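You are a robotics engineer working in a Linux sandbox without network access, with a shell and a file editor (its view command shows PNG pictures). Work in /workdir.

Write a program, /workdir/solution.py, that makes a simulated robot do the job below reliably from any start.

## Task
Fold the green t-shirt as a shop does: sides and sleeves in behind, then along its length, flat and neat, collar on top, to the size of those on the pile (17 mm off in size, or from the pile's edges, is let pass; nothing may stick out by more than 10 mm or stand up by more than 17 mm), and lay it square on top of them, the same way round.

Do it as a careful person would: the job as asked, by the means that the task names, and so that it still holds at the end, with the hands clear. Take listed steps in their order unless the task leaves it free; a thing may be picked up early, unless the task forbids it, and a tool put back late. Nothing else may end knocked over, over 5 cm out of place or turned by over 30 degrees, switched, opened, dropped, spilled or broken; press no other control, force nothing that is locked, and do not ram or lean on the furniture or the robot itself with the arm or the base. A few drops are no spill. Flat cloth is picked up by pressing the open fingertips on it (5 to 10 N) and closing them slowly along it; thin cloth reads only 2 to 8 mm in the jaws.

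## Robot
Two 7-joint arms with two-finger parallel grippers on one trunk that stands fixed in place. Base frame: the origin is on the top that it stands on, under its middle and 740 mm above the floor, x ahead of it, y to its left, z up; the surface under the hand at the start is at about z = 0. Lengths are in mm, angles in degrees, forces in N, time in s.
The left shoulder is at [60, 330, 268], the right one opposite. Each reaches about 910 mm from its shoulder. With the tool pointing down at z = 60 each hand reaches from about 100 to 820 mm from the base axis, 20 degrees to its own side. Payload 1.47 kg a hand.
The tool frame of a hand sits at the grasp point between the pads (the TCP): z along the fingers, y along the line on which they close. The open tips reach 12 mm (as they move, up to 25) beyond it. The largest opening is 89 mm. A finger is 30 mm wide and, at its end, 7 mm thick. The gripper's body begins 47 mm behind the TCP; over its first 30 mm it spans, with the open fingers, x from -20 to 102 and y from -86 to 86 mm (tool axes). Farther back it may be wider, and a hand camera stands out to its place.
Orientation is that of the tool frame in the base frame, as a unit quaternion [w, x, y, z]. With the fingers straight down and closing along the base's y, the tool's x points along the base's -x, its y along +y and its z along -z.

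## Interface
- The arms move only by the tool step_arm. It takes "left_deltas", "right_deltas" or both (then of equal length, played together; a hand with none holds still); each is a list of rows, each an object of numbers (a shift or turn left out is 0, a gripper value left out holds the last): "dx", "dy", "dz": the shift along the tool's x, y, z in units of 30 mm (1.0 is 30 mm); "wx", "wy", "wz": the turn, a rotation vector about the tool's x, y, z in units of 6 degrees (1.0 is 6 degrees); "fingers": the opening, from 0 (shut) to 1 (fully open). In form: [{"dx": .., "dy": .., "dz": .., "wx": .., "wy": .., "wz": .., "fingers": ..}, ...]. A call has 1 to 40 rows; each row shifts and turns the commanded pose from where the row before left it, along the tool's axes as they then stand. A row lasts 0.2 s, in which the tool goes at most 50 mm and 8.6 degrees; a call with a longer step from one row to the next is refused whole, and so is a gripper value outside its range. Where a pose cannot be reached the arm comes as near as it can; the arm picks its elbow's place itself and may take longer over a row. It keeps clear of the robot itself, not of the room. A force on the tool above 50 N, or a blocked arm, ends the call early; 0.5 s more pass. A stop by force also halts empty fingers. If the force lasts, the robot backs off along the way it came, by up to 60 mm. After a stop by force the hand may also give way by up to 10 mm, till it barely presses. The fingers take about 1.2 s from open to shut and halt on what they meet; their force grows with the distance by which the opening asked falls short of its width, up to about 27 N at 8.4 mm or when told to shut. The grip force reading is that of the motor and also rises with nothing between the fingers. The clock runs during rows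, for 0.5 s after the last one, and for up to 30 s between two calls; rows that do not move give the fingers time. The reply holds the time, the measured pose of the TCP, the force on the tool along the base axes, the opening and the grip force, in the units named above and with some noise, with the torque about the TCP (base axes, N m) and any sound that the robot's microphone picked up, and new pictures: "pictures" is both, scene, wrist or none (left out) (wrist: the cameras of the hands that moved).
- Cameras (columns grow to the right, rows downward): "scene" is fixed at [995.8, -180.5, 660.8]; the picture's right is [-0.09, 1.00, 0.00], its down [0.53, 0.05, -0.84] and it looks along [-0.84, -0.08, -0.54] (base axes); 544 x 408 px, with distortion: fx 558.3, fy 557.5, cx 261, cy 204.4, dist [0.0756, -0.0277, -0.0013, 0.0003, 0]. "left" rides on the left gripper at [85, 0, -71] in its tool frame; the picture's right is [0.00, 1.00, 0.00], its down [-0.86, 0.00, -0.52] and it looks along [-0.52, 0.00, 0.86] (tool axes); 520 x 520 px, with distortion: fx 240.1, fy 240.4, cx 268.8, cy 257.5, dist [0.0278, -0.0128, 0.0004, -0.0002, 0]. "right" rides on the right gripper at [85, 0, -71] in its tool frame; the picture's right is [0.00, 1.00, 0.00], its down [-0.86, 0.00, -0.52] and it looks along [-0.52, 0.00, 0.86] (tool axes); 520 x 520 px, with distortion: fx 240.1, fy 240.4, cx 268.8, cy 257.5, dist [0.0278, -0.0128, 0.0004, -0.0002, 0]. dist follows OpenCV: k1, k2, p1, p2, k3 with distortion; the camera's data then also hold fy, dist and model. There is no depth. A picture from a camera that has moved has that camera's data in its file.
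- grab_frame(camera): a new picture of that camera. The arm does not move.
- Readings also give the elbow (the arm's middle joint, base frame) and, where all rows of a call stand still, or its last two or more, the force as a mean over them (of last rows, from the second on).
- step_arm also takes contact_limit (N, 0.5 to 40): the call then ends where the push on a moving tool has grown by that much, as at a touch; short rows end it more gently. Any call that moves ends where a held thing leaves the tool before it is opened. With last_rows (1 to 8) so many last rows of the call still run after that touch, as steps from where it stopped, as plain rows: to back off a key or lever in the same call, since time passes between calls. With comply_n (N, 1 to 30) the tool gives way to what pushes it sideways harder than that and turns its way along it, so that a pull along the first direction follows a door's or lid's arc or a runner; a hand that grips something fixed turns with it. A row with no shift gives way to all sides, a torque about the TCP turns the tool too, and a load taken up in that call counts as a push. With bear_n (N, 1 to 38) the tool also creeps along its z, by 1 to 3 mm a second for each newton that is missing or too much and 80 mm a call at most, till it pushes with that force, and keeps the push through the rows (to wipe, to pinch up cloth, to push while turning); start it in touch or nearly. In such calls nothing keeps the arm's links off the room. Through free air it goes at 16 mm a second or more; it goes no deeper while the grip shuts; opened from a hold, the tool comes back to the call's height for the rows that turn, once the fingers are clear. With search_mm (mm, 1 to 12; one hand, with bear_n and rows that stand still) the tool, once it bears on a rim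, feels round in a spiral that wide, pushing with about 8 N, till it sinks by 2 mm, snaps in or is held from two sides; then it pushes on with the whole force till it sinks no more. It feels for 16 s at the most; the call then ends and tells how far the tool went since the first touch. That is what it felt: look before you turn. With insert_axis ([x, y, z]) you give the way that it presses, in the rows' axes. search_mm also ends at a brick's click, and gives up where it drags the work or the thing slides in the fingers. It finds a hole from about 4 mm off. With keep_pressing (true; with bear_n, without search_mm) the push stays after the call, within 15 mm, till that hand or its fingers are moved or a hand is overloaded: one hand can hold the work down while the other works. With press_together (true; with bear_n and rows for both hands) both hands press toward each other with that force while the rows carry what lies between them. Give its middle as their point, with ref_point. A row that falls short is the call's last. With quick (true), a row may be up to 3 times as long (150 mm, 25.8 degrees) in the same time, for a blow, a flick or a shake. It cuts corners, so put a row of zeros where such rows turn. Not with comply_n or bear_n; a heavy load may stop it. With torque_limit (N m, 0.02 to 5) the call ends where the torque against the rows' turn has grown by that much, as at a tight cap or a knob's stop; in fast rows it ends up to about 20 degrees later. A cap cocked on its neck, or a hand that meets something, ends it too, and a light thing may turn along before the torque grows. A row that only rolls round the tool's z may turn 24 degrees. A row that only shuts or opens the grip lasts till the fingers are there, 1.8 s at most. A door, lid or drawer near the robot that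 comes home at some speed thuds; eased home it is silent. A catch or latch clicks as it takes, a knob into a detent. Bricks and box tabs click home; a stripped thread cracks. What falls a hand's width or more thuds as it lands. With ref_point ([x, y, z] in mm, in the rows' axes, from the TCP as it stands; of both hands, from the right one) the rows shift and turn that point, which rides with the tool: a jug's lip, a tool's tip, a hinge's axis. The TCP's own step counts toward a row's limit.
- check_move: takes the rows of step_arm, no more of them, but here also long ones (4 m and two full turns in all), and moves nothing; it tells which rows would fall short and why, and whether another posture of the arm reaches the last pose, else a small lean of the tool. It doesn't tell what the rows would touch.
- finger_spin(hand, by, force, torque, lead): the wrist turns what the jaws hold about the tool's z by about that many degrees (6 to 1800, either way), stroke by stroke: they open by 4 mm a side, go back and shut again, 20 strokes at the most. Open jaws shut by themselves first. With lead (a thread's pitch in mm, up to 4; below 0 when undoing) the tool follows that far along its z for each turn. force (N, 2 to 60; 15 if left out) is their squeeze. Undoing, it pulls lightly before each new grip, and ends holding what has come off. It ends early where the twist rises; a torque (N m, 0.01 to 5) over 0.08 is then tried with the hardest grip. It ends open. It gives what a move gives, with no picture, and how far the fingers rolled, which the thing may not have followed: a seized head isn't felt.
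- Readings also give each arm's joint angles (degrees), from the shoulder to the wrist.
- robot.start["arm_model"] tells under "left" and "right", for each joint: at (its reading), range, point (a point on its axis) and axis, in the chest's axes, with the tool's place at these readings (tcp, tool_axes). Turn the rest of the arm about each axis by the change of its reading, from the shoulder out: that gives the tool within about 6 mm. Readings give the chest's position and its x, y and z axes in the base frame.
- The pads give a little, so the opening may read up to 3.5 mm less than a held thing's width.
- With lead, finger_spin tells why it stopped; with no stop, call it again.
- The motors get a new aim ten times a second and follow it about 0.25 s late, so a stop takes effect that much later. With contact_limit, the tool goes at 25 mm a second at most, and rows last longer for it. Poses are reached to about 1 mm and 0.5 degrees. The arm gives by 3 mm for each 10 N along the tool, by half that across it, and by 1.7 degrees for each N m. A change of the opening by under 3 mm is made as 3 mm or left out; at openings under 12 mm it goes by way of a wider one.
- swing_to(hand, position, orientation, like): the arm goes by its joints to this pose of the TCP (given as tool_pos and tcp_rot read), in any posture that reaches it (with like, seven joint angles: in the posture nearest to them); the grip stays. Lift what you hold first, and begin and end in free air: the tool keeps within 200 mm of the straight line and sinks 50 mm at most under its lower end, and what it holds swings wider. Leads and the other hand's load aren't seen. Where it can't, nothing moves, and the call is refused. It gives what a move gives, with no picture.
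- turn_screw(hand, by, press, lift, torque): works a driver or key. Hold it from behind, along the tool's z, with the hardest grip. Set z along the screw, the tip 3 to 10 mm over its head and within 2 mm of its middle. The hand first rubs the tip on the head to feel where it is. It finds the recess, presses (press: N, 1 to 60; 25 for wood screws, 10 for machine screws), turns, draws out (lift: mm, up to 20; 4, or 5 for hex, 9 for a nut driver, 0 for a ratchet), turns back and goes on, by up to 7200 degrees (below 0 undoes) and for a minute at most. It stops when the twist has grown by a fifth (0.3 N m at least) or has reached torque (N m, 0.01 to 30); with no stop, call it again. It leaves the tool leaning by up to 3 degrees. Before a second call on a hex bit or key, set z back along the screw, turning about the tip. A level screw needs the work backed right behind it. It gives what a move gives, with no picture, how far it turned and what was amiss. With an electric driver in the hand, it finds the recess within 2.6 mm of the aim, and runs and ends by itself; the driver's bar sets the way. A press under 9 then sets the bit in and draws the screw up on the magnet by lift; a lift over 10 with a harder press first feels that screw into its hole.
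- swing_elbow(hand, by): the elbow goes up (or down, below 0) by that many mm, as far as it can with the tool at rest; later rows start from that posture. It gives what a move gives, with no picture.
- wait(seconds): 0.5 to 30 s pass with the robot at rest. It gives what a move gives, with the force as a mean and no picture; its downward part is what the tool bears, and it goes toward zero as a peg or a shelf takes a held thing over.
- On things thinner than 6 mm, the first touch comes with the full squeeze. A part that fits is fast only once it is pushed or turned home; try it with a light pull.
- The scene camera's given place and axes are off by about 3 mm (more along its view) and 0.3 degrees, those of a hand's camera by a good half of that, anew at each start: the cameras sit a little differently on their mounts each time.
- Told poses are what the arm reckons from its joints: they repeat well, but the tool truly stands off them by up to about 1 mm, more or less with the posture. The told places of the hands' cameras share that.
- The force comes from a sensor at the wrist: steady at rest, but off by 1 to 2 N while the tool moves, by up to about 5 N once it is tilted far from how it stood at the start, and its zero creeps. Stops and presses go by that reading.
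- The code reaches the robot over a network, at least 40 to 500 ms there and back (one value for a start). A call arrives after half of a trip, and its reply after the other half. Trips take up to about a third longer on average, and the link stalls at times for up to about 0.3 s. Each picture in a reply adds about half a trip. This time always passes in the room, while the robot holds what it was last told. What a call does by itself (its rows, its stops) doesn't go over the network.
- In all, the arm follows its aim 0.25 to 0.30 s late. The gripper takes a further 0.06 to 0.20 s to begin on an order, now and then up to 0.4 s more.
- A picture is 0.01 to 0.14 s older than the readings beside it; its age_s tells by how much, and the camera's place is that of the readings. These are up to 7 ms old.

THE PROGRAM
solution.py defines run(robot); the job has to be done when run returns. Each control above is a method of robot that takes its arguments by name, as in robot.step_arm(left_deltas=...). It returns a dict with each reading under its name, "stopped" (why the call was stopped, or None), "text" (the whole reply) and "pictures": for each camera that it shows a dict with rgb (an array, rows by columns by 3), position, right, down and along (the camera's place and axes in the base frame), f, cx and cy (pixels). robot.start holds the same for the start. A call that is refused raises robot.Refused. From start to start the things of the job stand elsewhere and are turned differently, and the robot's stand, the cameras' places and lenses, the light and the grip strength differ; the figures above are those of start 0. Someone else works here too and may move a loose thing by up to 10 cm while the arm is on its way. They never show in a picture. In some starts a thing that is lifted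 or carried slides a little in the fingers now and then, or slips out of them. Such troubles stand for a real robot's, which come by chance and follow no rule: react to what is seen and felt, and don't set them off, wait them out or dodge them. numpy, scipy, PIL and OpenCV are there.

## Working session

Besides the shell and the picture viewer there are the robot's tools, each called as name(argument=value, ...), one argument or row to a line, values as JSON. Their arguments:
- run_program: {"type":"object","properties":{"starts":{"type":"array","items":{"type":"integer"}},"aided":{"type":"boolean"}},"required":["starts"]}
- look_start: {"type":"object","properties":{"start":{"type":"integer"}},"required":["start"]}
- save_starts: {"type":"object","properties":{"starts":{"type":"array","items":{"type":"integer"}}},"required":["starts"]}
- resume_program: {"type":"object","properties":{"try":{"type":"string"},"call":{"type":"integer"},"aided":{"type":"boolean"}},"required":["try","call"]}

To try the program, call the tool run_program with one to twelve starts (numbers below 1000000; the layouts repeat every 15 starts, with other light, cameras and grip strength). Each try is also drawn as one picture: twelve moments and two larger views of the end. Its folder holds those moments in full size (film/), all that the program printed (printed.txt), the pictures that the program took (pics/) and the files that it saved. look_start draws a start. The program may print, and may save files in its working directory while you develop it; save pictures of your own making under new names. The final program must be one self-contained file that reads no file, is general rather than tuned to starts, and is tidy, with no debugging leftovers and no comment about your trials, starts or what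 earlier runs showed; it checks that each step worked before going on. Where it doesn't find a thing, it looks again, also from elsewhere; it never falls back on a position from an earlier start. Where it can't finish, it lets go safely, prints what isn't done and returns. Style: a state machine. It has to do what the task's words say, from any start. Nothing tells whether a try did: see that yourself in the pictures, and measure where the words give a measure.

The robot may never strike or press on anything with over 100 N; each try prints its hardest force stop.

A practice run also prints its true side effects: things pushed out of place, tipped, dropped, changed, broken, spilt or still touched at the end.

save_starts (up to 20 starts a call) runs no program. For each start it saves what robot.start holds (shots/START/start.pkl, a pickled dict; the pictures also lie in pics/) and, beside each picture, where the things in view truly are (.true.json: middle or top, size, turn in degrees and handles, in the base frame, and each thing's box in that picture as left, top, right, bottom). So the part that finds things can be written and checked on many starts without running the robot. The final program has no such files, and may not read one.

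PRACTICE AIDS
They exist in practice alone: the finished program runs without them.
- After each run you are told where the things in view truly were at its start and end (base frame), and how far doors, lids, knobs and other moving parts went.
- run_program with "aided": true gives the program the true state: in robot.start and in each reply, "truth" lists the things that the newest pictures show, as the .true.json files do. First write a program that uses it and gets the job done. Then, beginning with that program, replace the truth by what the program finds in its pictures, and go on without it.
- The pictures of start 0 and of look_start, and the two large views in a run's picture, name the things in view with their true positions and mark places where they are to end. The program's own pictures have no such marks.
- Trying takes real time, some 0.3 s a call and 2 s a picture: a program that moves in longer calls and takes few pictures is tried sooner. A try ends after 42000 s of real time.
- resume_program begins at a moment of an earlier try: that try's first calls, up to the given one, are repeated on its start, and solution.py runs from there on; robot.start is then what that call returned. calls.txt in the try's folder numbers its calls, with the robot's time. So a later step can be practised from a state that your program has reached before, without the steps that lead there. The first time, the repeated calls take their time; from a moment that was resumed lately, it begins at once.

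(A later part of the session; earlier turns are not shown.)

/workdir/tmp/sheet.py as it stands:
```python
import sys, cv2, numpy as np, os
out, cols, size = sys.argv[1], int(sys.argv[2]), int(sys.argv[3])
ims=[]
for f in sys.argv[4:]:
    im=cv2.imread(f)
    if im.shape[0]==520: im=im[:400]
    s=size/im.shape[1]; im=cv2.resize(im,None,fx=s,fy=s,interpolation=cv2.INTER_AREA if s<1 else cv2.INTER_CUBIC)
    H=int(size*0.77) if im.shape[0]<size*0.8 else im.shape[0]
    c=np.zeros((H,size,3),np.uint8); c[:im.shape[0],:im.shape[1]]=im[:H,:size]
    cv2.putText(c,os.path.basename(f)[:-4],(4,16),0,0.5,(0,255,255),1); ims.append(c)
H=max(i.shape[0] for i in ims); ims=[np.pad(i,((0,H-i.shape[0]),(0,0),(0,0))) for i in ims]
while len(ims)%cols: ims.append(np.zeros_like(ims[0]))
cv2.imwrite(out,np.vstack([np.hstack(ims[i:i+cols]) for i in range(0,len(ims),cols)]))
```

run_program(
  starts=[13,28,43,58,73,88,103,118,133,148],
  aided=true,
)

```text
start 13: the program ran to its end; ended at 133 s after 45 calls; force stops 0; side effects: none; picture: runs/010_start13/film.png
truly, at the start (base frame, mm): green t-shirt middle [233.0, 21.0, 2.0], its own corners (two of the hem, then the upper outer ends) [[34.0, -184.0, 2.0], [364.0, -232.0, 2.0], [499.0, 98.0, 3.0], [0.0, 171.0, 3.0]], the middle of its top edge [263.0, 222.0, 2.0], 100% lying open; folded blue t-shirt middle [246.0, 481.0, 31.0], turned -92.0 degrees; folded yellow t-shirt middle [256.0, 470.0, 10.0], turned -95.0 degrees
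truly, at the end (base frame, mm): green t-shirt middle [497.0, 471.0, 24.0], its own corners (two of the hem, then the upper outer ends) [[442.0, 453.0, 7.0], [473.0, 440.0, 3.0], [497.0, 454.0, 6.0], [478.0, 487.0, 5.0]], the middle of its top edge [460.0, 454.0, 3.0], 16% lying open; folded blue t-shirt middle [246.0, 481.0, 31.0], turned -92.0 degrees; folded yellow t-shirt middle [256.0, 470.0, 10.0], turned -95.0 degrees

start 28: the program ran to its end; ended at 134 s after 46 calls; force stops 0; side effects: none; picture: runs/010_start28/film.png
truly, at the start (base frame, mm): green t-shirt middle [233.0, 21.0, 2.0], its own corners (two of the hem, then the upper outer ends) [[34.0, -184.0, 2.0], [364.0, -232.0, 2.0], [499.0, 98.0, 3.0], [0.0, 171.0, 3.0]], the middle of its top edge [263.0, 222.0, 2.0], 100% lying open; folded blue t-shirt middle [246.0, 481.0, 31.0], turned -92.0 degrees; folded yellow t-shirt middle [256.0, 470.0, 10.0], turned -95.0 degrees
truly, at the end (base frame, mm): green t-shirt middle [229.0, 465.0, 62.0], its own corners (two of the hem, then the upper outer ends) [[255.0, 411.0, 59.0], [351.0, 474.0, 50.0], [314.0, 494.0, 48.0], [231.0, 429.0, 47.0]], the middle of its top edge [276.0, 427.0, 43.0], 20% lying open; folded blue t-shirt middle [246.0, 481.0, 31.0], turned -92.0 degrees; folded yellow t-shirt middle [256.0, 470.0, 10.0], turned -95.0 degrees

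start 43: the program ran to its end; ended at 154 s after 50 calls; force stops 0; side effects: none; picture: runs/010_start43/film.png
truly, at the start (base frame, mm): green t-shirt middle [233.0, 21.0, 2.0], its own corners (two of the hem, then the upper outer ends) [[34.0, -184.0, 2.0], [364.0, -232.0, 2.0], [499.0, 98.0, 3.0], [0.0, 171.0, 3.0]], the middle of its top edge [263.0, 222.0, 2.0], 100% lying open; folded blue t-shirt middle [246.0, 481.0, 31.0], turned -92.0 degrees; folded yellow t-shirt middle [256.0, 470.0, 10.0], turned -95.0 degrees
truly, at the end (base frame, mm): green t-shirt middle [279.0, 482.0, 56.0], its own corners (two of the hem, then the upper outer ends) [[377.0, 514.0, 2.0], [292.0, 358.0, 27.0], [307.0, 437.0, 57.0], [338.0, 451.0, 51.0]], the middle of its top edge [350.0, 432.0, 55.0], 27% lying open; folded blue t-shirt middle [246.0, 481.0, 31.0], turned -92.0 degrees; folded yellow t-shirt middle [256.0, 470.0, 10.0], turned -95.0 degrees

start 58: the program ran to its end; ended at 142 s after 41 calls; force stops 0; side effects: none; picture: runs/010_start58/film.png
truly, at the start (base frame, mm): green t-shirt middle [233.0, 21.0, 2.0], its own corners (two of the hem, then the upper outer ends) [[34.0, -184.0, 2.0], [364.0, -232.0, 2.0], [499.0, 98.0, 3.0], [0.0, 171.0, 3.0]], the middle of its top edge [263.0, 222.0, 2.0], 100% lying open; folded blue t-shirt middle [246.0, 481.0, 31.0], turned -92.0 degrees; folded yellow t-shirt middle [256.0, 470.0, 10.0], turned -95.0 degrees
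truly, at the end (base frame, mm): green t-shirt middle [305.0, 259.0, 27.0], its own corners (two of the hem, then the upper outer ends) [[253.0, 209.0, 12.0], [364.0, 185.0, 9.0], [296.0, 249.0, 4.0], [285.0, 250.0, 3.0]], the middle of its top edge [279.0, 214.0, 2.0], 17% lying open; folded blue t-shirt middle [246.0, 481.0, 31.0], turned -92.0 degrees; folded yellow t-shirt middle [256.0, 470.0, 10.0], turned -95.0 degrees

start 73: the program ran to its end; ended at 165 s after 41 calls; force stops 0; side effects: none; picture: runs/010_start73/film.png
truly, at the start (base frame, mm): green t-shirt middle [233.0, 21.0, 2.0], its own corners (two of the hem, then the upper outer ends) [[34.0, -184.0, 2.0], [364.0, -232.0, 2.0], [499.0, 98.0, 3.0], [0.0, 171.0, 3.0]], the middle of its top edge [263.0, 222.0, 2.0], 100% lying open; folded blue t-shirt middle [246.0, 481.0, 31.0], turned -92.0 degrees; folded yellow t-shirt middle [256.0, 470.0, 10.0], turned -95.0 degrees
truly, at the end (base frame, mm): green t-shirt middle [243.0, 466.0, 59.0], its own corners (two of the hem, then the upper outer ends) [[272.0, 398.0, 76.0], [260.0, 337.0, 2.0], [195.0, 433.0, 66.0], [193.0, 459.0, 64.0]], the middle of its top edge [145.0, 457.0, 43.0], 24% lying open; folded blue t-shirt middle [241.0, 500.0, 31.0], turned -65.0 degrees; folded yellow t-shirt middle [261.0, 483.0, 10.0], turned -88.0 degrees

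start 88: the program ran to its end; ended at 145 s after 39 calls; force stops 0; side effects: none; picture: runs/010_start88/film.png
truly, at the start (base frame, mm): green t-shirt middle [233.0, 21.0, 2.0], its own corners (two of the hem, then the upper outer ends) [[34.0, -184.0, 2.0], [364.0, -232.0, 2.0], [499.0, 98.0, 3.0], [0.0, 171.0, 3.0]], the middle of its top edge [263.0, 222.0, 2.0], 100% lying open; folded blue t-shirt middle [246.0, 481.0, 31.0], turned -92.0 degrees; folded yellow t-shirt middle [256.0, 470.0, 10.0], turned -95.0 degrees
truly, at the end (base frame, mm): green t-shirt middle [302.0, 432.0, 46.0], its own corners (two of the hem, then the upper outer ends) [[451.0, 399.0, 3.0], [345.0, 269.0, 2.0], [334.0, 354.0, 12.0], [248.0, 436.0, 45.0]], the middle of its top edge [220.0, 414.0, 43.0], 28% lying open; folded blue t-shirt middle [246.0, 481.0, 31.0], turned -92.0 degrees; folded yellow t-shirt middle [256.0, 470.0, 10.0], turned -95.0 degrees

start 103: the program ran to its end; ended at 135 s after 40 calls; force stops 0; side effects: none; picture: runs/010_start103/film.png
truly, at the start (base frame, mm): green t-shirt middle [233.0, 21.0, 2.0], its own corners (two of the hem, then the upper outer ends) [[34.0, -184.0, 2.0], [364.0, -232.0, 2.0], [499.0, 98.0, 3.0], [0.0, 171.0, 3.0]], the middle of its top edge [263.0, 222.0, 2.0], 100% lying open; folded blue t-shirt middle [246.0, 481.0, 31.0], turned -92.0 degrees; folded yellow t-shirt middle [256.0, 470.0, 10.0], turned -95.0 degrees
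truly, at the end (base frame, mm): green t-shirt middle [246.0, 473.0, 51.0], its own corners (two of the hem, then the upper outer ends) [[327.0, 502.0, 60.0], [305.0, 368.0, 21.0], [286.0, 325.0, 1.0], [295.0, 457.0, 63.0]], the middle of its top edge [334.0, 434.0, 64.0], 29% lying open; folded blue t-shirt middle [222.0, 483.0, 31.0], turned -86.0 degrees; folded yellow t-shirt middle [252.0, 472.0, 10.0], turned -94.0 degrees

start 118: the program ran to its end; ended at 135 s after 40 calls; force stops 0; side effects: none; picture: runs/010_start118/film.png
truly, at the start (base frame, mm): green t-shirt middle [233.0, 21.0, 2.0], its own corners (two of the hem, then the upper outer ends) [[34.0, -184.0, 2.0], [364.0, -232.0, 2.0], [499.0, 98.0, 3.0], [0.0, 171.0, 3.0]], the middle of its top edge [263.0, 222.0, 2.0], 100% lying open; folded blue t-shirt middle [246.0, 481.0, 31.0], turned -92.0 degrees; folded yellow t-shirt middle [256.0, 470.0, 10.0], turned -95.0 degrees
truly, at the end (base frame, mm): green t-shirt middle [237.0, 421.0, 49.0], its own corners (two of the hem, then the upper outer ends) [[206.0, 328.0, 37.0], [260.0, 336.0, 2.0], [289.0, 325.0, 4.0], [152.0, 495.0, 44.0]], the middle of its top edge [260.0, 397.0, 43.0], 23% lying open; folded blue t-shirt middle [246.0, 482.0, 31.0], turned -93.0 degrees; folded yellow t-shirt middle [256.0, 470.0, 10.0], turned -95.0 degrees

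start 133: the program ran to its end; ended at 132 s after 40 calls; force stops 0; side effects: none; picture: runs/010_start133/film.png
truly, at the start (base frame, mm): green t-shirt middle [233.0, 21.0, 2.0], its own corners (two of the hem, then the upper outer ends) [[34.0, -184.0, 2.0], [364.0, -232.0, 2.0], [499.0, 98.0, 3.0], [0.0, 171.0, 3.0]], the middle of its top edge [263.0, 222.0, 2.0], 100% lying open; folded blue t-shirt middle [246.0, 481.0, 31.0], turned -92.0 degrees; folded yellow t-shirt middle [256.0, 470.0, 10.0], turned -95.0 degrees
truly, at the end (base frame, mm): green t-shirt middle [239.0, 498.0, 65.0], its own corners (two of the hem, then the upper outer ends) [[263.0, 422.0, 75.0], [318.0, 414.0, 43.0], [262.0, 478.0, 44.0], [221.0, 447.0, 53.0]], the middle of its top edge [261.0, 437.0, 43.0], 19% lying open; folded blue t-shirt middle [246.0, 481.0, 31.0], turned -92.0 degrees; folded yellow t-shirt middle [256.0, 470.0, 10.0], turned -95.0 degrees

start 148: the program ran to its end; ended at 140 s after 41 calls; force stops 0; side effects: none; picture: runs/010_start148/film.png
truly, at the start (base frame, mm): green t-shirt middle [233.0, 21.0, 2.0], its own corners (two of the hem, then the upper outer ends) [[34.0, -184.0, 2.0], [364.0, -232.0, 2.0], [499.0, 98.0, 3.0], [0.0, 171.0, 3.0]], the middle of its top edge [263.0, 222.0, 2.0], 100% lying open; folded blue t-shirt middle [246.0, 481.0, 31.0], turned -92.0 degrees; folded yellow t-shirt middle [256.0, 470.0, 10.0], turned -95.0 degrees
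truly, at the end (base frame, mm): green t-shirt middle [323.0, 268.0, 27.0], its own corners (two of the hem, then the upper outer ends) [[245.0, 235.0, 27.0], [319.0, 186.0, 2.0], [303.0, 249.0, 5.0], [316.0, 264.0, 5.0]], the middle of its top edge [270.0, 231.0, 2.0], 15% lying open; folded blue t-shirt middle [246.0, 481.0, 31.0], turned -92.0 degrees; folded yellow t-shirt middle [256.0, 470.0, 10.0], turned -95.0 degrees
```

```bash
cd /workdir/runs; P=$(ls | tail -1 | cut -c1-3); f=""; for s in 13 28 43 58 73 88 103 118 133 148; do d=${P}_start$s; echo == $d; grep -E "OFF|stopp|RECT|PINCH|mode|LOC.*(folded|end)" $d/log.txt | grep -v "\[\]$" | sed 's/np.float64//g' | cut -c1-190; f="$f $d/top_folded.png"; g="$g $d/top_end.png"; done; python3 ../tmp/sheet.py ../tmp/s.png 5 260 $f $g
```

```text
== 010_start13
{'mode': 'press', 'f': 4, 'h': 75}
  PINCH [(2.3), (2.7)] [((2.5), 4.3, 5.5), ((3.0), 4.0, 27.0)]
  PINCH [(2.2), (2.7)] [((2.6), 4.8, 7.0), ((3.1), 3.6, 9.1)]
  PINCH [(6.7), (6.6)] [((7.6), 6.0, 12.5), ((7.9), 7.2, 15.2)]
  RECT folded 170 164 at -117 5 44.4 fill 0.745
  LOC 101s folded own [[-57, -18, 21], [-26, -25, 3], [-1, -11, 5], [-24, 19, 5]] neck [-40, -15, 4] cor [[81, 20, 58], [-80, 75, 18], [-66, -70, 52], [45, -76, 26]] top 72.0
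  RECT staged 171 171 at 4 -8 0.0 fill 0.74
  PINCH [(13.1)] [((5.6), 0.0, 21.6)]
  RECT end 171 153 at 202 0 -4.1 fill 0.73
  RECT end 141 155 at 230 3 -1.2 fill 0.826
  LOC 133s end own [[196, -21, -35], [228, -33, -39], [251, -18, -36], [231, 14, -37]] neck [214, -19, -39] cor [[176, 84, -27], [178, -70, -9], [293, -87, -21], [304, 56, 0]] top 25.0
== 010_start28
{'mode': 'press', 'f': 8, 'h': 110}
  PINCH [(2.2), (2.4)] [((2.4), 4.0, 5.9), ((2.6), 4.3, 19.7)]
  PINCH [(2.2), (1.4)] [((2.6), 4.0, 19.7), ((2.7), 4.0, 19.8)]
  PINCH [(6.2), (6.3)] [((7.4), 7.6, 14.3), ((6.9), 4.3, 19.5)]
  RECT folded 203 174 at -71 -26 -25.4 fill 0.664
  LOC 98s folded own [[-17, -30, 7], [44, 17, 2], [40, 38, 9], [-37, -8, 5]] neck [-5, -15, 2] cor [[-94, 35, 26], [-72, -76, 37], [96, 34, 19], [97, 60, 19]] top 76.0
   stopped: stopped in row 2 (left hand): the held thing left the tool; the commanded pose is now the measured one
  RECT staged 158 205 at -6 3 -32.5 fill 0.696
  PINCH [(21.3)] [((17.4), 5.3, 14.3)]
  RECT end 248 183 at -42 -30 -3.4 fill 0.625
  RECT end 248 182 at -2 -28 -3.7 fill 0.626
  LOC 134s end own [[11, -69, 17], [105, -3, 8], [67, 15, 6], [-13, -52, 5]] neck [31, -52, 1] cor [[-110, 67, 23], [-51, -118, 15], [73, -59, 13], [118, 39, 23]] top 82.0
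== 010_start43
{'mode': 'press', 'f': 4, 'twist': 1, 'h': 150}
  PINCH [(2.4), (2.4)] [((2.8), 3.9, 4.6), ((2.8), 5.1, 6.1)]
  PINCH [(2.2), (2.4)] [((2.6), 4.8, 6.9), ((2.8), 4.5, 5.5)]
  PINCH [(7.0), (5.8)] [((7.3), 4.8, 27.6), ((6.5), 6.0, 8.6)]
  RECT folded 178 186 at -106 -16 39.5 fill 0.693
  LOC 102s folded own [[-48, -34, 13], [51, -62, 1], [40, -16, 10], [17, -3, 5]] neck [3, -22, 1] cor [[69, 75, 43], [-83, 45, 19], [-35, -58, 50], [89, -56, 38]] top 69.0
  RECT twisted 179 192 at 34 -3 37.5 fill 0.693
  RECT staged 172 199 at -8 -1 -3.8 fill 0.696
  PINCH [(15.3)] [((8.7), 2.4, 8.2)]
  RECT end 206 222 at -11 4 -34.7 fill 0.818
  RECT end 205 222 at 30 5 -35.5 fill 0.821
  LOC 154s end own [[129, 37, -40], [50, -121, -15], [62, -41, 15], [92, -26, 9]] neck [105, -45, 13] cor [[7, 104, 26], [-105, -17, 13], [43, -129, 3], [158, 42, -14]] top 53.0
== 010_start58
{'mode': 'diag', 'h': 90}
  PINCH [(2.0), (2.5)] [((2.4), 4.9, 5.2), ((2.8), 4.2, 19.8)]
  PINCH [(1.8), (2.7)] [((2.4), 4.9, 4.8), ((2.8), 5.3, 4.0)]
  PINCH [(5.9), (6.2)] [((6.5), 8.4, 14.0), ((7.5), 6.1, 11.1)]
  RECT folded 167 184 at -115 -11 42.7 fill 0.753
  LOC 115s folded own [[-58, -27, 15], [38, -81, 9], [-9, 0, 4], [-20, 2, 3]] neck [-34, -31, 2] cor [[72, 47, 40], [-75, 73, 22], [-52, -57, 53], [70, -78, 1]] top 81.0
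  PINCH [(8.8)] [((7.7), 0.0, 16.2)]
  RECT end 159 70 at 16 -164 0.0 fill 0.829
  RECT end 159 71 at 56 -164 0.0 fill 0.834
  LOC 142s end own [[16, -271, -30], [128, -291, -33], [58, -230, -38], [47, -229, -39]] neck [42, -265, -40] cor [[117, -152, -1], [-30, -166, -38], [34, -293, 13], [157, -280, -41]] top 40
== 010_start73
{'mode': 'diag', 'h': 130}
  PINCH [(2.5), (2.4)] [((3.0), 4.1, 6.0), ((2.6), 4.1, 27.9)]
  PINCH [(2.6), (2.2)] [((3.1), 4.3, 8.6), ((2.7), 4.1, 27.7)]
  PINCH [(7.1), (6.3)] [((8.6), 7.1, 17.9), ((7.2), 5.2, 28.0)]
  RECT folded 139 178 at -114 -14 0.0 fill 0.752
  LOC 125s folded own [[-16, -48, 33], [17, -59, 1], [-39, 9, 15], [-49, 12, 9]] neck [-73, -16, 10] cor [[-9, 75, 43], [-73, -16, 10], [5, -93, 3], [65, 79, 8]] top 82.0
  PINCH [(18.2)] [((7.9), 3.6, 27.3)]
  RECT end 214 191 at -52 -22 -30.8 fill 0.781
  RECT end 214 190 at -12 -21 -31.1 fill 0.781
  LOC 164s end own [[28, -82, 34], [19, -143, -40], [-49, -49, 24], [-52, -23, 22]] neck [-100, -27, 1] cor [[-31, 71, 21], [-116, -44, 15], [36, -157, -36], [105, 16, 12]] top 69.0
== 010_start88
{'mode': 'diag', 'h': 300}
  PINCH [(2.0), (2.6)] [((2.6), 4.8, 4.2), ((2.9), 4.8, 6.0)]
  PINCH [(2.0), (2.3)] [((2.4), 3.6, 21.7), ((2.8), 4.8, 5.0)]
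  PINCH [(6.5), (6.0)] [((6.9), 7.6, 15.1), ((7.1), 4.8, 22.5)]
  RECT folded 173 174 at -96 -8 -14.9 fill 0.713
  LOC 111s folded own [[-54, -58, 17], [81, 1, 7], [25, 5, 6], [-25, 5, 5]] neck [-10, -35, 2] cor [[-70, 52, 36], [-79, -65, 26], [45, -50, 27], [82, 52, 2]] top 77.0
  PINCH [(20.6)] [((13.8), 4.8, 3.7)]
  RECT end 305 180 at 3 -49 -27.9 fill 0.599
  RECT end 304 181 at 44 -48 -28.1 fill 0.598
  LOC 145s end own [[207, -74, -39], [106, -208, -40], [92, -123, -30], [3, -44, 3]] neck [-23, -67, 1] cor [[-75, 13, 23], [-128, -56, 11], [118, -206, -34], [210, -80, -29]] top 51.0
== 010_start103
{'mode': 'diag', 'h': 90, 'lean': 30}
  PINCH [(1.8), (2.5)] [((2.7), 4.3, 4.0), ((2.8), 4.9, 6.9)]
  PINCH [(2.3), (2.3)] [((2.7), 4.0, 22.8), ((3.0), 5.2, 4.1)]
  PINCH [(6.3), (6.5)] [((7.3), 7.6, 15.9), ((7.7), 7.2, 13.0)]
   stopped: stopped in row 34 (right hand): the held thing left the tool; the commanded pose is now the measured one
   OFF left [-178.1 -104.5    1.   -91.9   17.3    5.5] ['stopped in row 34 (right hand): the held thing left the tool; the commanded pose is now the measured one']
   OFF right [  7.8 -50.5  -1.   88.9 -17.   -4.9] ['stopped in row 34 (right hand): the held thing left the tool; the commanded pose is now the measured one']
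  RECT folded 203 222 at -1 23 19.6 fill 0.684
  LOC 104s folded own [[53, 53, 2], [-39, -45, 1], [-74, -70, 1], [49, -2, 28]] neck [63, -29, 2] cor [[-79, 115, 10], [-96, -103, 7], [72, -80, 2], [96, 90, 3]] top 69.0
  PINCH [(14.8)] [((3.7), 3.2, 22.6)]
  RECT end 228 237 at -48 -7 -30.1 fill 0.633
  RECT end 228 237 at -8 -6 -30.2 fill 0.634
  LOC 135s end own [[80, 23, 18], [62, -110, -21], [45, -154, -41], [49, -22, 21]] neck [89, -43, 22] cor [[-73, 112, -4], [-106, 0, 13], [6, -179, -38], [103, 63, 44]] top 47.0
== 010_start118
{'mode': 'side', 'h': 80}
  PINCH [(2.2), (2.4)] [((2.6), 4.3, 4.3), ((2.7), 4.7, 6.9)]
  PINCH [(2.1), (2.1)] [((2.7), 4.7, 5.1), ((2.5), 4.0, 22.7)]
  PINCH [(6.6), (6.3)] [((7.3), 7.8, 13.1), ((7.0), 6.5, 14.4)]
   OFF left [12.6 -0.1 14.4 -0.2  0.2 -0.4] ["left hand out of reach, approached as far as the arm can: row 15 (row 15: the arm would meet the robot's body; short by 19.0 mm and 0.0 degrees)
   OFF right [ 2.5  1.1  4.6 -0.   0.5  0.6] ["left hand out of reach, approached as far as the arm can: row 15 (row 15: the arm would meet the robot's body; short by 19.0 mm and 0.0 degrees
  RECT folded 207 183 at -75 4 28.4 fill 0.722
  LOC 100s folded own [[-65, -31, 4], [7, -39, 1], [33, -51, 1], [-86, 15, 3]] neck [36, -24, 2] cor [[46, 64, 36], [-95, 59, 6], [-78, -63, 31], [101, -84, 8]] top 72.0
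   OFF left [-0.   0.8  9.  -0.2 -0.1  0.1] ['left hand out of reach, approached as far as the arm can: row 3 (row 3: joint 2, 4 at its end (1 is at the shoulder); short by 9.0 mm and 0.0 de
  PINCH [(27.6)] [((26.7), 4.0, 5.5)]
  RECT end 167 252 at -58 -43 23.8 fill 0.66
  RECT end 168 250 at -12 -38 19.6 fill 0.661
  LOC 134s end own [[-34, -154, -5], [19, -144, -40], [48, -154, -38], [-94, 10, 2]] neck [16, -83, 1] cor [[-9, 85, 13], [-109, 56, 7], [1, -186, -28], [108, -120, -19]] top 50.0
== 010_start133
{'mode': 'side', 'h': 120}
  PINCH [(2.0), (2.6)] [((2.4), 4.5, 4.5), ((2.8), 4.0, 27.5)]
  PINCH [(2.1), (2.4)] [((2.5), 4.5, 7.2), ((2.6), 4.5, 6.2)]
  PINCH [(6.5), (6.3)] [((7.1), 5.5, 20.8), ((7.2), 6.5, 13.7)]
   OFF left [11.7  0.4 13.5 -0.  -0.1  0.1] ["left hand out of reach, approached as far as the arm can: row 15 (row 15: the arm would meet the robot's body; short by 17.0 mm and 0.0 degrees)
   OFF right [ 4.   1.7  8.3 -0.   0.6  0.6] ["left hand out of reach, approached as far as the arm can: row 15 (row 15: the arm would meet the robot's body; short by 17.0 mm and 0.0 degrees
  RECT folded 189 150 at -93 -36 -44.6 fill 0.755
  LOC 102s folded own [[29, -32, 25], [68, 20, 2], [11, 16, 3], [-18, -14, 5]] neck [7, -26, 1] cor [[-81, 47, 44], [-74, -77, 5], [79, -10, 11], [88, 70, 8]] top 82.0
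  PINCH [(15.4)] [((8.0), 4.5, 28.1)]
  RECT end 184 177 at -33 8 1.7 fill 0.842
  RECT end 184 176 at 6 10 2.4 fill 0.845
  LOC 132s end own [[19, -58, 33], [74, -64, 1], [16, -2, 2], [-23, -34, 11]] neck [16, -43, 1] cor [[74, 69, 14], [-66, 77, 25], [-72, -77, 29], [102, -56, 11]] top 80.0
== 010_start148
{'mode': 'diag', 'h': 180, 'd': 4, 'op': 36}
  PINCH [(2.3), (2.5)] [((2.5), 4.1, 6.9), ((2.7), 4.1, 28.0)]
  PINCH [(2.3), (2.5)] [((2.7), 4.8, 5.8), ((2.9), 4.1, 27.8)]
  PINCH [(6.3), (6.3)] [((7.2), 6.7, 21.1), ((6.8), 5.5, 16.6)]
  RECT folded 185 142 at -116 -12 0.0 fill 0.677
  LOC 114s folded own [[-51, -55, 27], [32, -63, 2], [-10, -15, 5], [-5, 4, 5]] neck [-31, -45, 2] cor [[-31, 69, 29], [-86, -50, 5], [78, -71, 8], [62, 65, 39]] top 75.0
  PINCH [(9.1)] [((5.1), 0.0, 21.0)]
  RECT end 166 70 at 32 -164 0.0 fill 0.698
  RECT end 166 71 at 72 -164 0.0 fill 0.704
  LOC 140s end own [[7, -245, -15], [83, -292, -40], [65, -229, -37], [77, -214, -37]] neck [32, -249, -40] cor [[72, -135, -21], [-20, -226, -40], [120, -318, -34], [158, -168, 14]] top 30.
```

View /workdir/tmp/s.png

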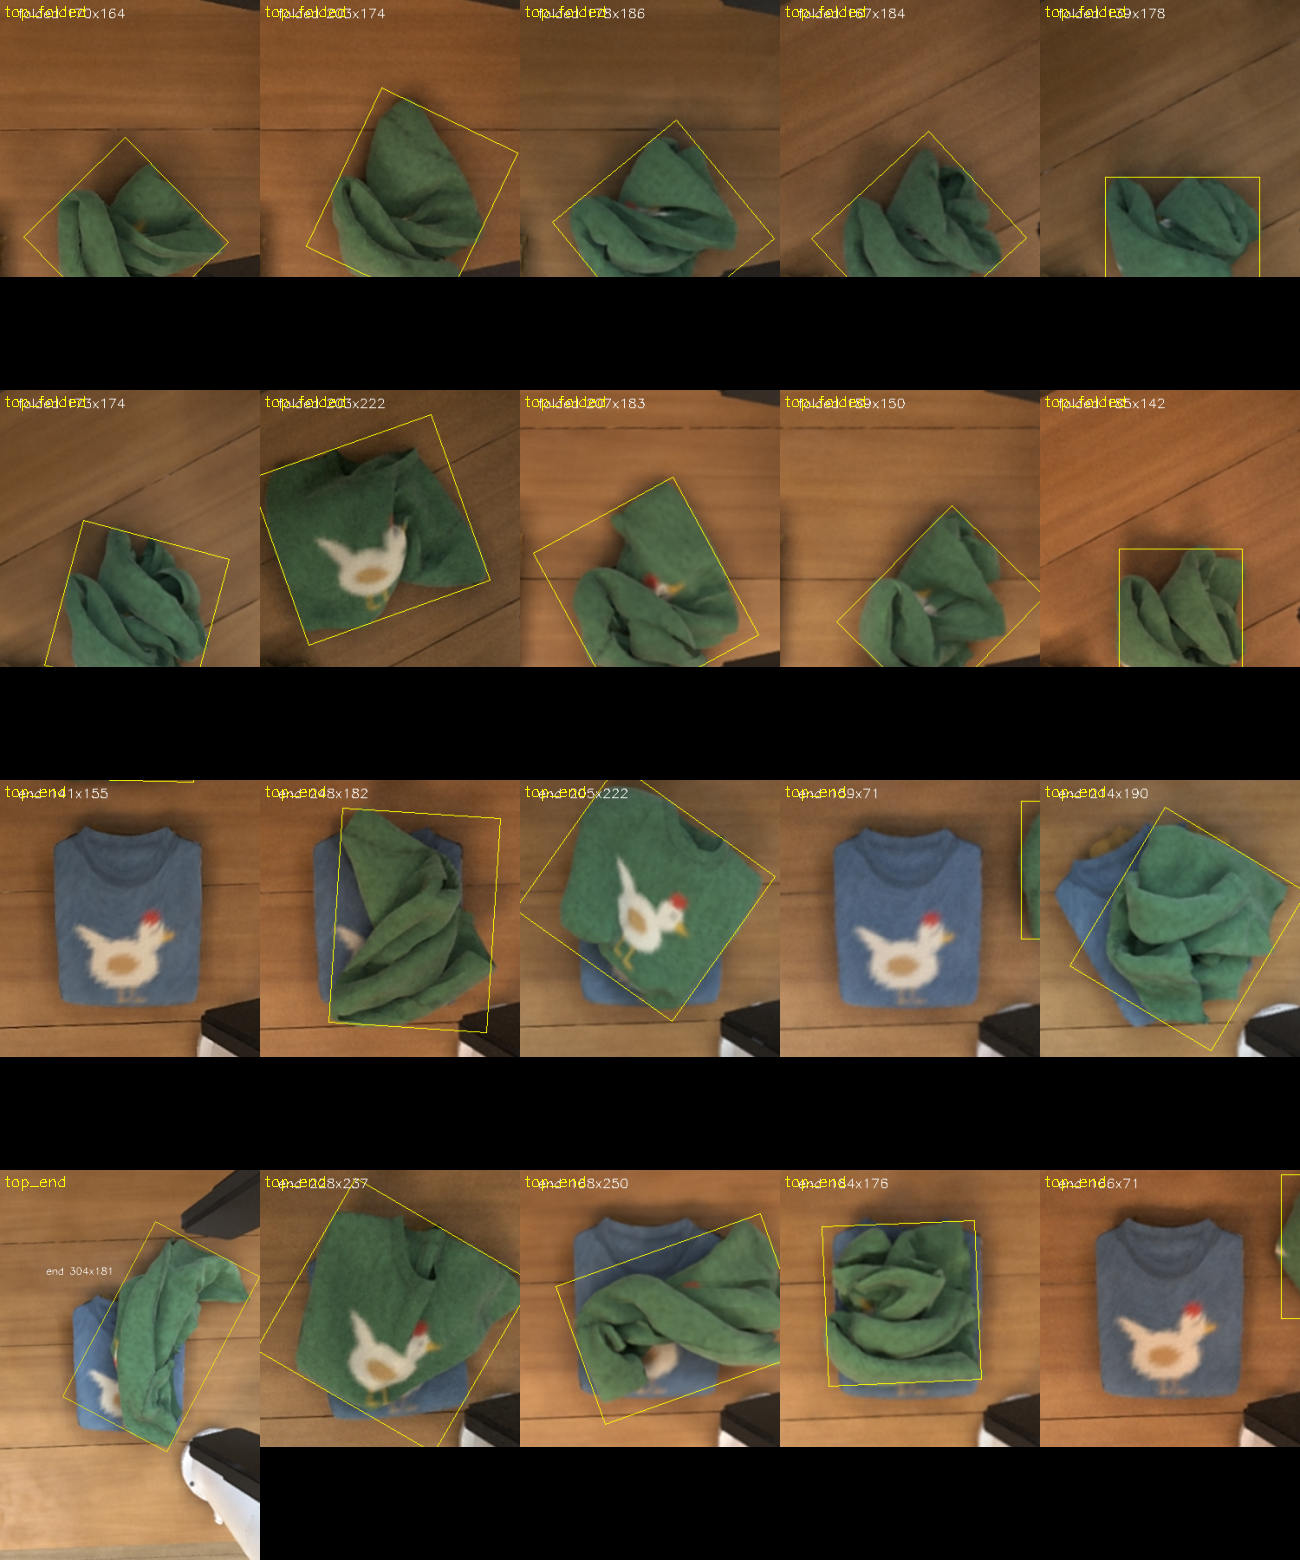

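```bash
cd /workdir; grep -A2 -E "\] (pinch|hang)" runs/009_start43/log.txt | sed -n '9,16p' | cut -c1-150; grep -E "LOC.*(fold2|hang)" runs/010_start{13,28,43}/log.txt | cut -c14-220; sed -n 17,24p runs/010_start13/calls.txt | tr '\n' ';'
```

```text
     l [333.2, 12.8, 24.9, -179.5, 12.7, 0.2] F[0.2, 0.2, -0.1] gap 39.9 grip 0.1 q[47, 6, 4, 146, -29, 22, -102]
     r [466.2, 12.7, 25.8, 0.1, -12.9, -0.2] F[0.3, 0.5, -0.4] gap 40.5 grip 0.1 q[30, 33, 8, 101, 4, 57, 35]
--
[56.0 | 36s] hang
     l [585.0, 298.2, 258.0, 89.9, 0.2, -13.1] F[-0.1, 0.1, 0.0] gap 39.9 grip 0.1 q[-28, 10, 28, 98, 9, 73, 87]
     r [582.9, 160.3, 251.6, -90.0, -0.1, 12.7] F[-0.3, -0.3, -1.4] gap 40.5 grip 0.0 q[40, 54, -3, 31, 13, 87, 129]
--
[94.6 | 60s] pinch
t13/log.txt:  LOC 46s fold2 own [[5, 69, 2], [7, -39, 1], [341, 47, 1], [340, -26, 5]] neck [432, 9, 2] cor [[423, -88, 10], [421, 106, 12], [5, 113, 6], [8, -96, 4]] top 20.0
t13/log.txt:  LOC 86s hang own [[168, -61, 226], [125, -14, 140], [143, -2, 174], [152, -8, 230]] neck [130, -38, 193] cor [[222, 102, 259], [107, -22, 143], [218, -98, 247], [250, 51, 265]] top 286.0
t28/log.txt:  LOC 48s fold2 own [[4, 45, 2], [4, -35, 1], [338, 40, 1], [344, -16, 5]] neck [428, 5, 2] cor [[416, -90, 13], [420, 104, 10], [2, 102, 7], [1, -92, 8]] top 21.0
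t28/log.txt:  LOC 84s hang own [[182, -49, 187], [150, -53, 73], [168, -25, 96], [147, -18, 186]] neck [133, -37, 148] cor [[214, 95, 250], [159, -69, 104], [226, -94, 213], [230, 100, 257]] top 281.0
t43/log.txt:  LOC 46s fold2 own [[3, 45, 2], [3, -35, 1], [337, 44, 1], [342, -21, 5]] neck [428, 8, 2] cor [[419, -88, 11], [419, 107, 9], [2, 99, 10], [4, -92, 3]] top 23.0
t43/log.txt:  LOC 87s hang own [[169, -76, 216], [149, -30, 71], [152, 4, 161], [149, -4, 193]] neck [137, -33, 166] cor [[212, 92, 257], [145, -69, 203], [221, -90, 235], [238, 80, 251]] top 285.0
17 56.8 s step_arm;18 58.0 s step_arm;19 59.8 s step_arm;20 67.2 s step_arm;21 70.0 s step_arm;22 78.6 s step_arm;23 86.3 s step_arm;24 90.0 s step_arm;
```

```bash
cd /workdir; ls; ls dev runs | head -80; cat dev/lib1.py dev/lib2.py
```

```text
dev
pics
runs
shots
solution.py
start0
tmp
dev:
dry.py
e1.py
e2.py
e3.py
e4.py
e5.py
kin0.py
lib0.py
lib1.py
lib2.py
mk.py
vis0.py

runs:
002_start1
003_start5
004_start11
004_start4
006_start154
006_start169
006_start199
006_start4
006_start64
006_start94
007_start0
007_start13
009_start118
009_start43
009_start88
010_start103
010_start118
010_start13
010_start133
010_start148
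010_start28
010_start43
010_start58
010_start73
010_start88
import time
import numpy as np
import cv2
from scipy.spatial.transform import Rotation as Rot

UP = np.array([0.0, 0.0, 1.0])
HANDS = ("left", "right")
TIP = 24.5
BASE = {"left": np.array([60.0, 330, 0]), "right": np.array([60.0, -330, 0])}


def unit(v):
    v = np.asarray(v, float)
    return v / np.linalg.norm(v)


def v3(xy, z=0.0):
    return np.array([xy[0], xy[1], z], float)


def heading(deg):
    return np.array([np.cos(np.radians(deg)), np.sin(np.radians(deg)), 0.0])


def bearing(v):
    return float(np.degrees(np.arctan2(v[1], v[0])))


def wrap(a):
    return (a + 180) % 360 - 180


def pose(tip, yaw, lean=(0, 0)):
    """[tip xyz, heading of the camera side, lean of the fingers (xy, degrees)]"""
    return np.array([*tip, yaw, lean[0], lean[1]], float)


def frame(p):
    x = heading(p[3])
    R = Rot.from_rotvec(np.radians([p[5], -p[4], 0]) * 1.0).as_matrix() @ np.column_stack([x, np.cross(-UP, x), -UP])
    return p[:3] - TIP * R[:, 2], R


class Bot:
    def __init__(self, robot):
        self.r = robot
        self.last = robot.start
        self.t0 = time.time()

    def take(self, rep):
        self.last = {**self.last, **rep}
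        return rep

    def tool(self, h):
        w, x, y, z = self.last[h + "_tcp_rot"]
        return np.array(self.last[h + "_tool_pos"], float), Rot.from_quat([x, y, z, w]).as_matrix()

    def pose(self, h):
        p, R = self.tool(h)
        z = R[:, 2]
        s = np.hypot(z[0], z[1])
        lean = z[:2] / max(s, 1e-9) * np.degrees(np.arctan2(s, -z[2]))
        x = Rot.from_rotvec(np.radians([lean[1], -lean[0], 0])).as_matrix().T @ R[:, 0]
        guess = bearing(p - BASE[h]) + self.last[h + "_joint angles"][6] * (1 if h == "left" else -1)
        return pose(p + TIP * z, guess + wrap(bearing(x) - guess), lean)

    def yaw_for(self, h, tip, yaw):
        a = bearing(tip - BASE[h])
        return a + wrap(yaw - a)

    def rows(self, h, path, gaps):
        p, R = self.tool(h)
        out = []
        for ps, f in zip(path, gaps):
            q, S = frame(ps)
            d = R.T @ (q - p) / 30
            w = np.degrees(Rot.from_matrix(R.T @ S).as_rotvec()) / 6
            row = dict(zip(("dx", "dy", "dz", "wx", "wy", "wz"), map(float, (*d, *w))))
            if f is not None:
                row["fingers"] = float(np.clip(f / 89.0, 0, 1))
            out.append(row)
            p, R = q, S
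        return out

    def go(self, ways, step=40.0, turn=8.0, gap=None, pictures=None, **kw):
        """ways: hand -> list of poses (equal lengths)"""
        ways = {h: np.vstack([self.pose(h), w]) for h, w in ways.items()}
        cost = 0
        for w in ways.values():
            fr = [frame(p)[0] for p in w]
            d = np.diff(w, axis=0)
            cost = np.maximum(cost, np.maximum(np.maximum(np.linalg.norm(d[:, :3], axis=1), np.linalg.norm(np.diff(fr, axis=0), axis=1)) / step,
                                               np.linalg.norm(d[:, 3:], axis=1) / turn))
        s = np.concatenate([[0], np.cumsum(cost + 1e-6)])
        n = int(np.ceil(s[-1]))
        at = np.linspace(0, s[-1], n + 1)[1:]
        rows = {h: self.rows(h, np.column_stack([np.interp(at, s, w[:, k]) for k in range(6)]), [gap] * n) for h, w in ways.items()}
        for i in range(0, n, 40):
            a = {h + "_deltas": r[i:i + 40] for h, r in rows.items()}
            if pictures and i + 40 >= n:
                a["pictures"] = pictures
            rep = self.take(self.r.step_arm(**a, **kw))
            if rep["stopped"]:
                print("   stopped:", rep["stopped"])
                break
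        for h, w in ways.items():
            e = self.pose(h) - w[-1]
            if np.linalg.norm(e[:3]) > 4 or np.abs(e[3:]).max() > 3:
                print("   OFF", h, e.round(1), [l for l in rep["text"].split("\n") if "row" in l])
        return rep

    def fingers(self, hands, gaps, **kw):
        return self.take(self.r.step_arm(**{h + "_deltas": [{"fingers": g / 89} if g is not None else {} for g in gaps] for h in hands}, **kw))

    def log(self, tag):
        s = f"[{self.last['clock']:.1f} | {time.time()-self.t0:.0f}s] {tag}"
        for h in HANDS:
            s += f"\n     {h[0]} {self.pose(h).round(1).tolist()} F{self.last[h+'_ft_force']} gap {self.last[h+'_finger_gap']} grip {self.last[h+'_finger_force']} q{np.round(self.last[h+'_joint angles']).astype(int).tolist()}"
        for t in self.last.get("truth") or []:
            if self.last["pictures"] and "green" in t["name"]:
                s += "\n     " + str({k: v for k, v in t.items() if k not in ("name", "box")}).replace(".0", "").replace("'", "")
        print(s)

_LOG = open("log.txt", "w")
_print = print
def print(*a):
    _print(*a, file=_LOG, flush=True)

def project(pic, P):
    d = np.asarray(P, float) - pic["position"]
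    z = np.maximum(d @ pic["along"], 1e-6)
    x, y = d @ pic["right"] / z, d @ pic["down"] / z
    k1, k2, p1, p2, k3 = pic["dist"]
    r2 = np.minimum(x * x + y * y, 4)
    g = 1 + k1 * r2 + k2 * r2 ** 2 + k3 * r2 ** 3
    u = pic["cx"] + pic["f"] * (x * g + 2 * p1 * x * y + p2 * (r2 + 2 * x * x))
    v = pic["cy"] + pic["fy"] * (y * g + p1 * (r2 + 2 * y * y) + 2 * p2 * x * y)
    return np.where(r2 < 4, u, -9).astype("f"), np.where(r2 < 4, v, -9).astype("f")

def green_rect(pic, c, u, z, tag):
    from scipy import ndimage as ni
    n = np.cross(UP, u)
    T, S = np.meshgrid(np.arange(300, -300, -1.0), np.arange(200, -200, -1.0), indexing="ij")
    P = v3(c, z) + T[..., None] * u + S[..., None] * n
    im = cv2.remap(pic["rgb"], *project(pic, P), cv2.INTER_CUBIC)
    f = cv2.GaussianBlur(im.astype("f"), (0, 0), 1) + 4
    m = (f[..., 1] > 1.08 * f[..., 0]) & (f[..., 1] > 1.08 * f[..., 2])
    lab, k = ni.label(m)
    m = ni.binary_fill_holes(lab == 1 + np.argmax(np.bincount(lab.ravel())[1:]))
    (ct, cs), (a, b), ang = cv2.minAreaRect(np.column_stack([T[m], S[m]]).astype("f"))
    if abs(wrap(2 * ang) / 2) > 45:
        a, b, ang = b, a, ang - 90
    ang = wrap(2 * ang) / 2
    im = im.copy()
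    cv2.polylines(im, [np.int32([[200 - s, 300 - t] for t, s in cv2.boxPoints(((ct, cs), (a, b), ang))])], True, (255, 255, 0))
    cv2.putText(im, f"{tag} {a:.0f}x{b:.0f}", (70, 160), 0, 0.5, (255, 255, 255))
    cv2.imwrite(f"top_{tag}.png", im[140:460, 50:350, ::-1] if a < 300 else im[..., ::-1])
    print("  RECT", tag, round(a), round(b), "at", round(ct), round(cs), round(ang, 1), "fill", round(m.sum() / a / b, 3))
    return v3(c) + ct * u + cs * n, heading(bearing(u) + ang), a, b

def green(rep):
    return [t for t in rep["truth"] if "green" in t["name"]][0]

def shirt_truth(rep):
    t = green(rep)
    c = np.array(t["own_corners"]); hem = v3((c[0] + c[1]) / 2)
    return hem, unit(v3(t["neck"]) - hem)

def loc(b, tag, o, u):
    t = green(b.last); n = np.cross(UP, u)
    f = lambda p: [int((np.array(p) - o) @ u), int((np.array(p) - o) @ n), int(p[2] - o[2])]
    print(f"  LOC {b.last['clock']:.0f}s", tag, "own", [f(p) for p in t["own_corners"]], "neck", f(t["neck"]), "cor", [f(p) for p in t["corners"]], "top", t["top_z"] - o[2])

def dz(z):
    return np.array([0, 0, z, 0, 0, 0.0])

def pinch(b, ps, opening=34, top=4, force=7):
    b.go({h: [p + dz(top + 50), p + dz(top + 4)] for h, p in ps.items()}, gap=opening)
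    b.fingers(ps, [opening] * (3 + int(top / 4)), bear_n=force)
    z = [b.pose(h)[2].round(1) for h in ps]
    b.fingers(ps, list(np.arange(opening - 9, 9, -9)) + [0, 0], bear_n=force)
    print("  PINCH", z, [(b.pose(h)[2].round(1), b.last[h + "_finger_gap"], b.last[h + "_finger_force"]) for h in ps])

def rise(b, hands, by=50):
    ps = {h: [b.pose(h) + dz(by)] for h in hands}
    for _ in range(3):
        if not b.go(ps)["stopped"]:
            break

def look(b, h, c, u, z, tag, cam=90, high=250):
    d = heading(cam)
    t = v3(c, high) - 0 * d
    b.go({h: [pose(t, b.yaw_for(h, t, cam), d[:2] * 22)]}, gap=89, pictures="both")
    return green_rect(b.last["pictures"][h], c, u, z, tag)
```

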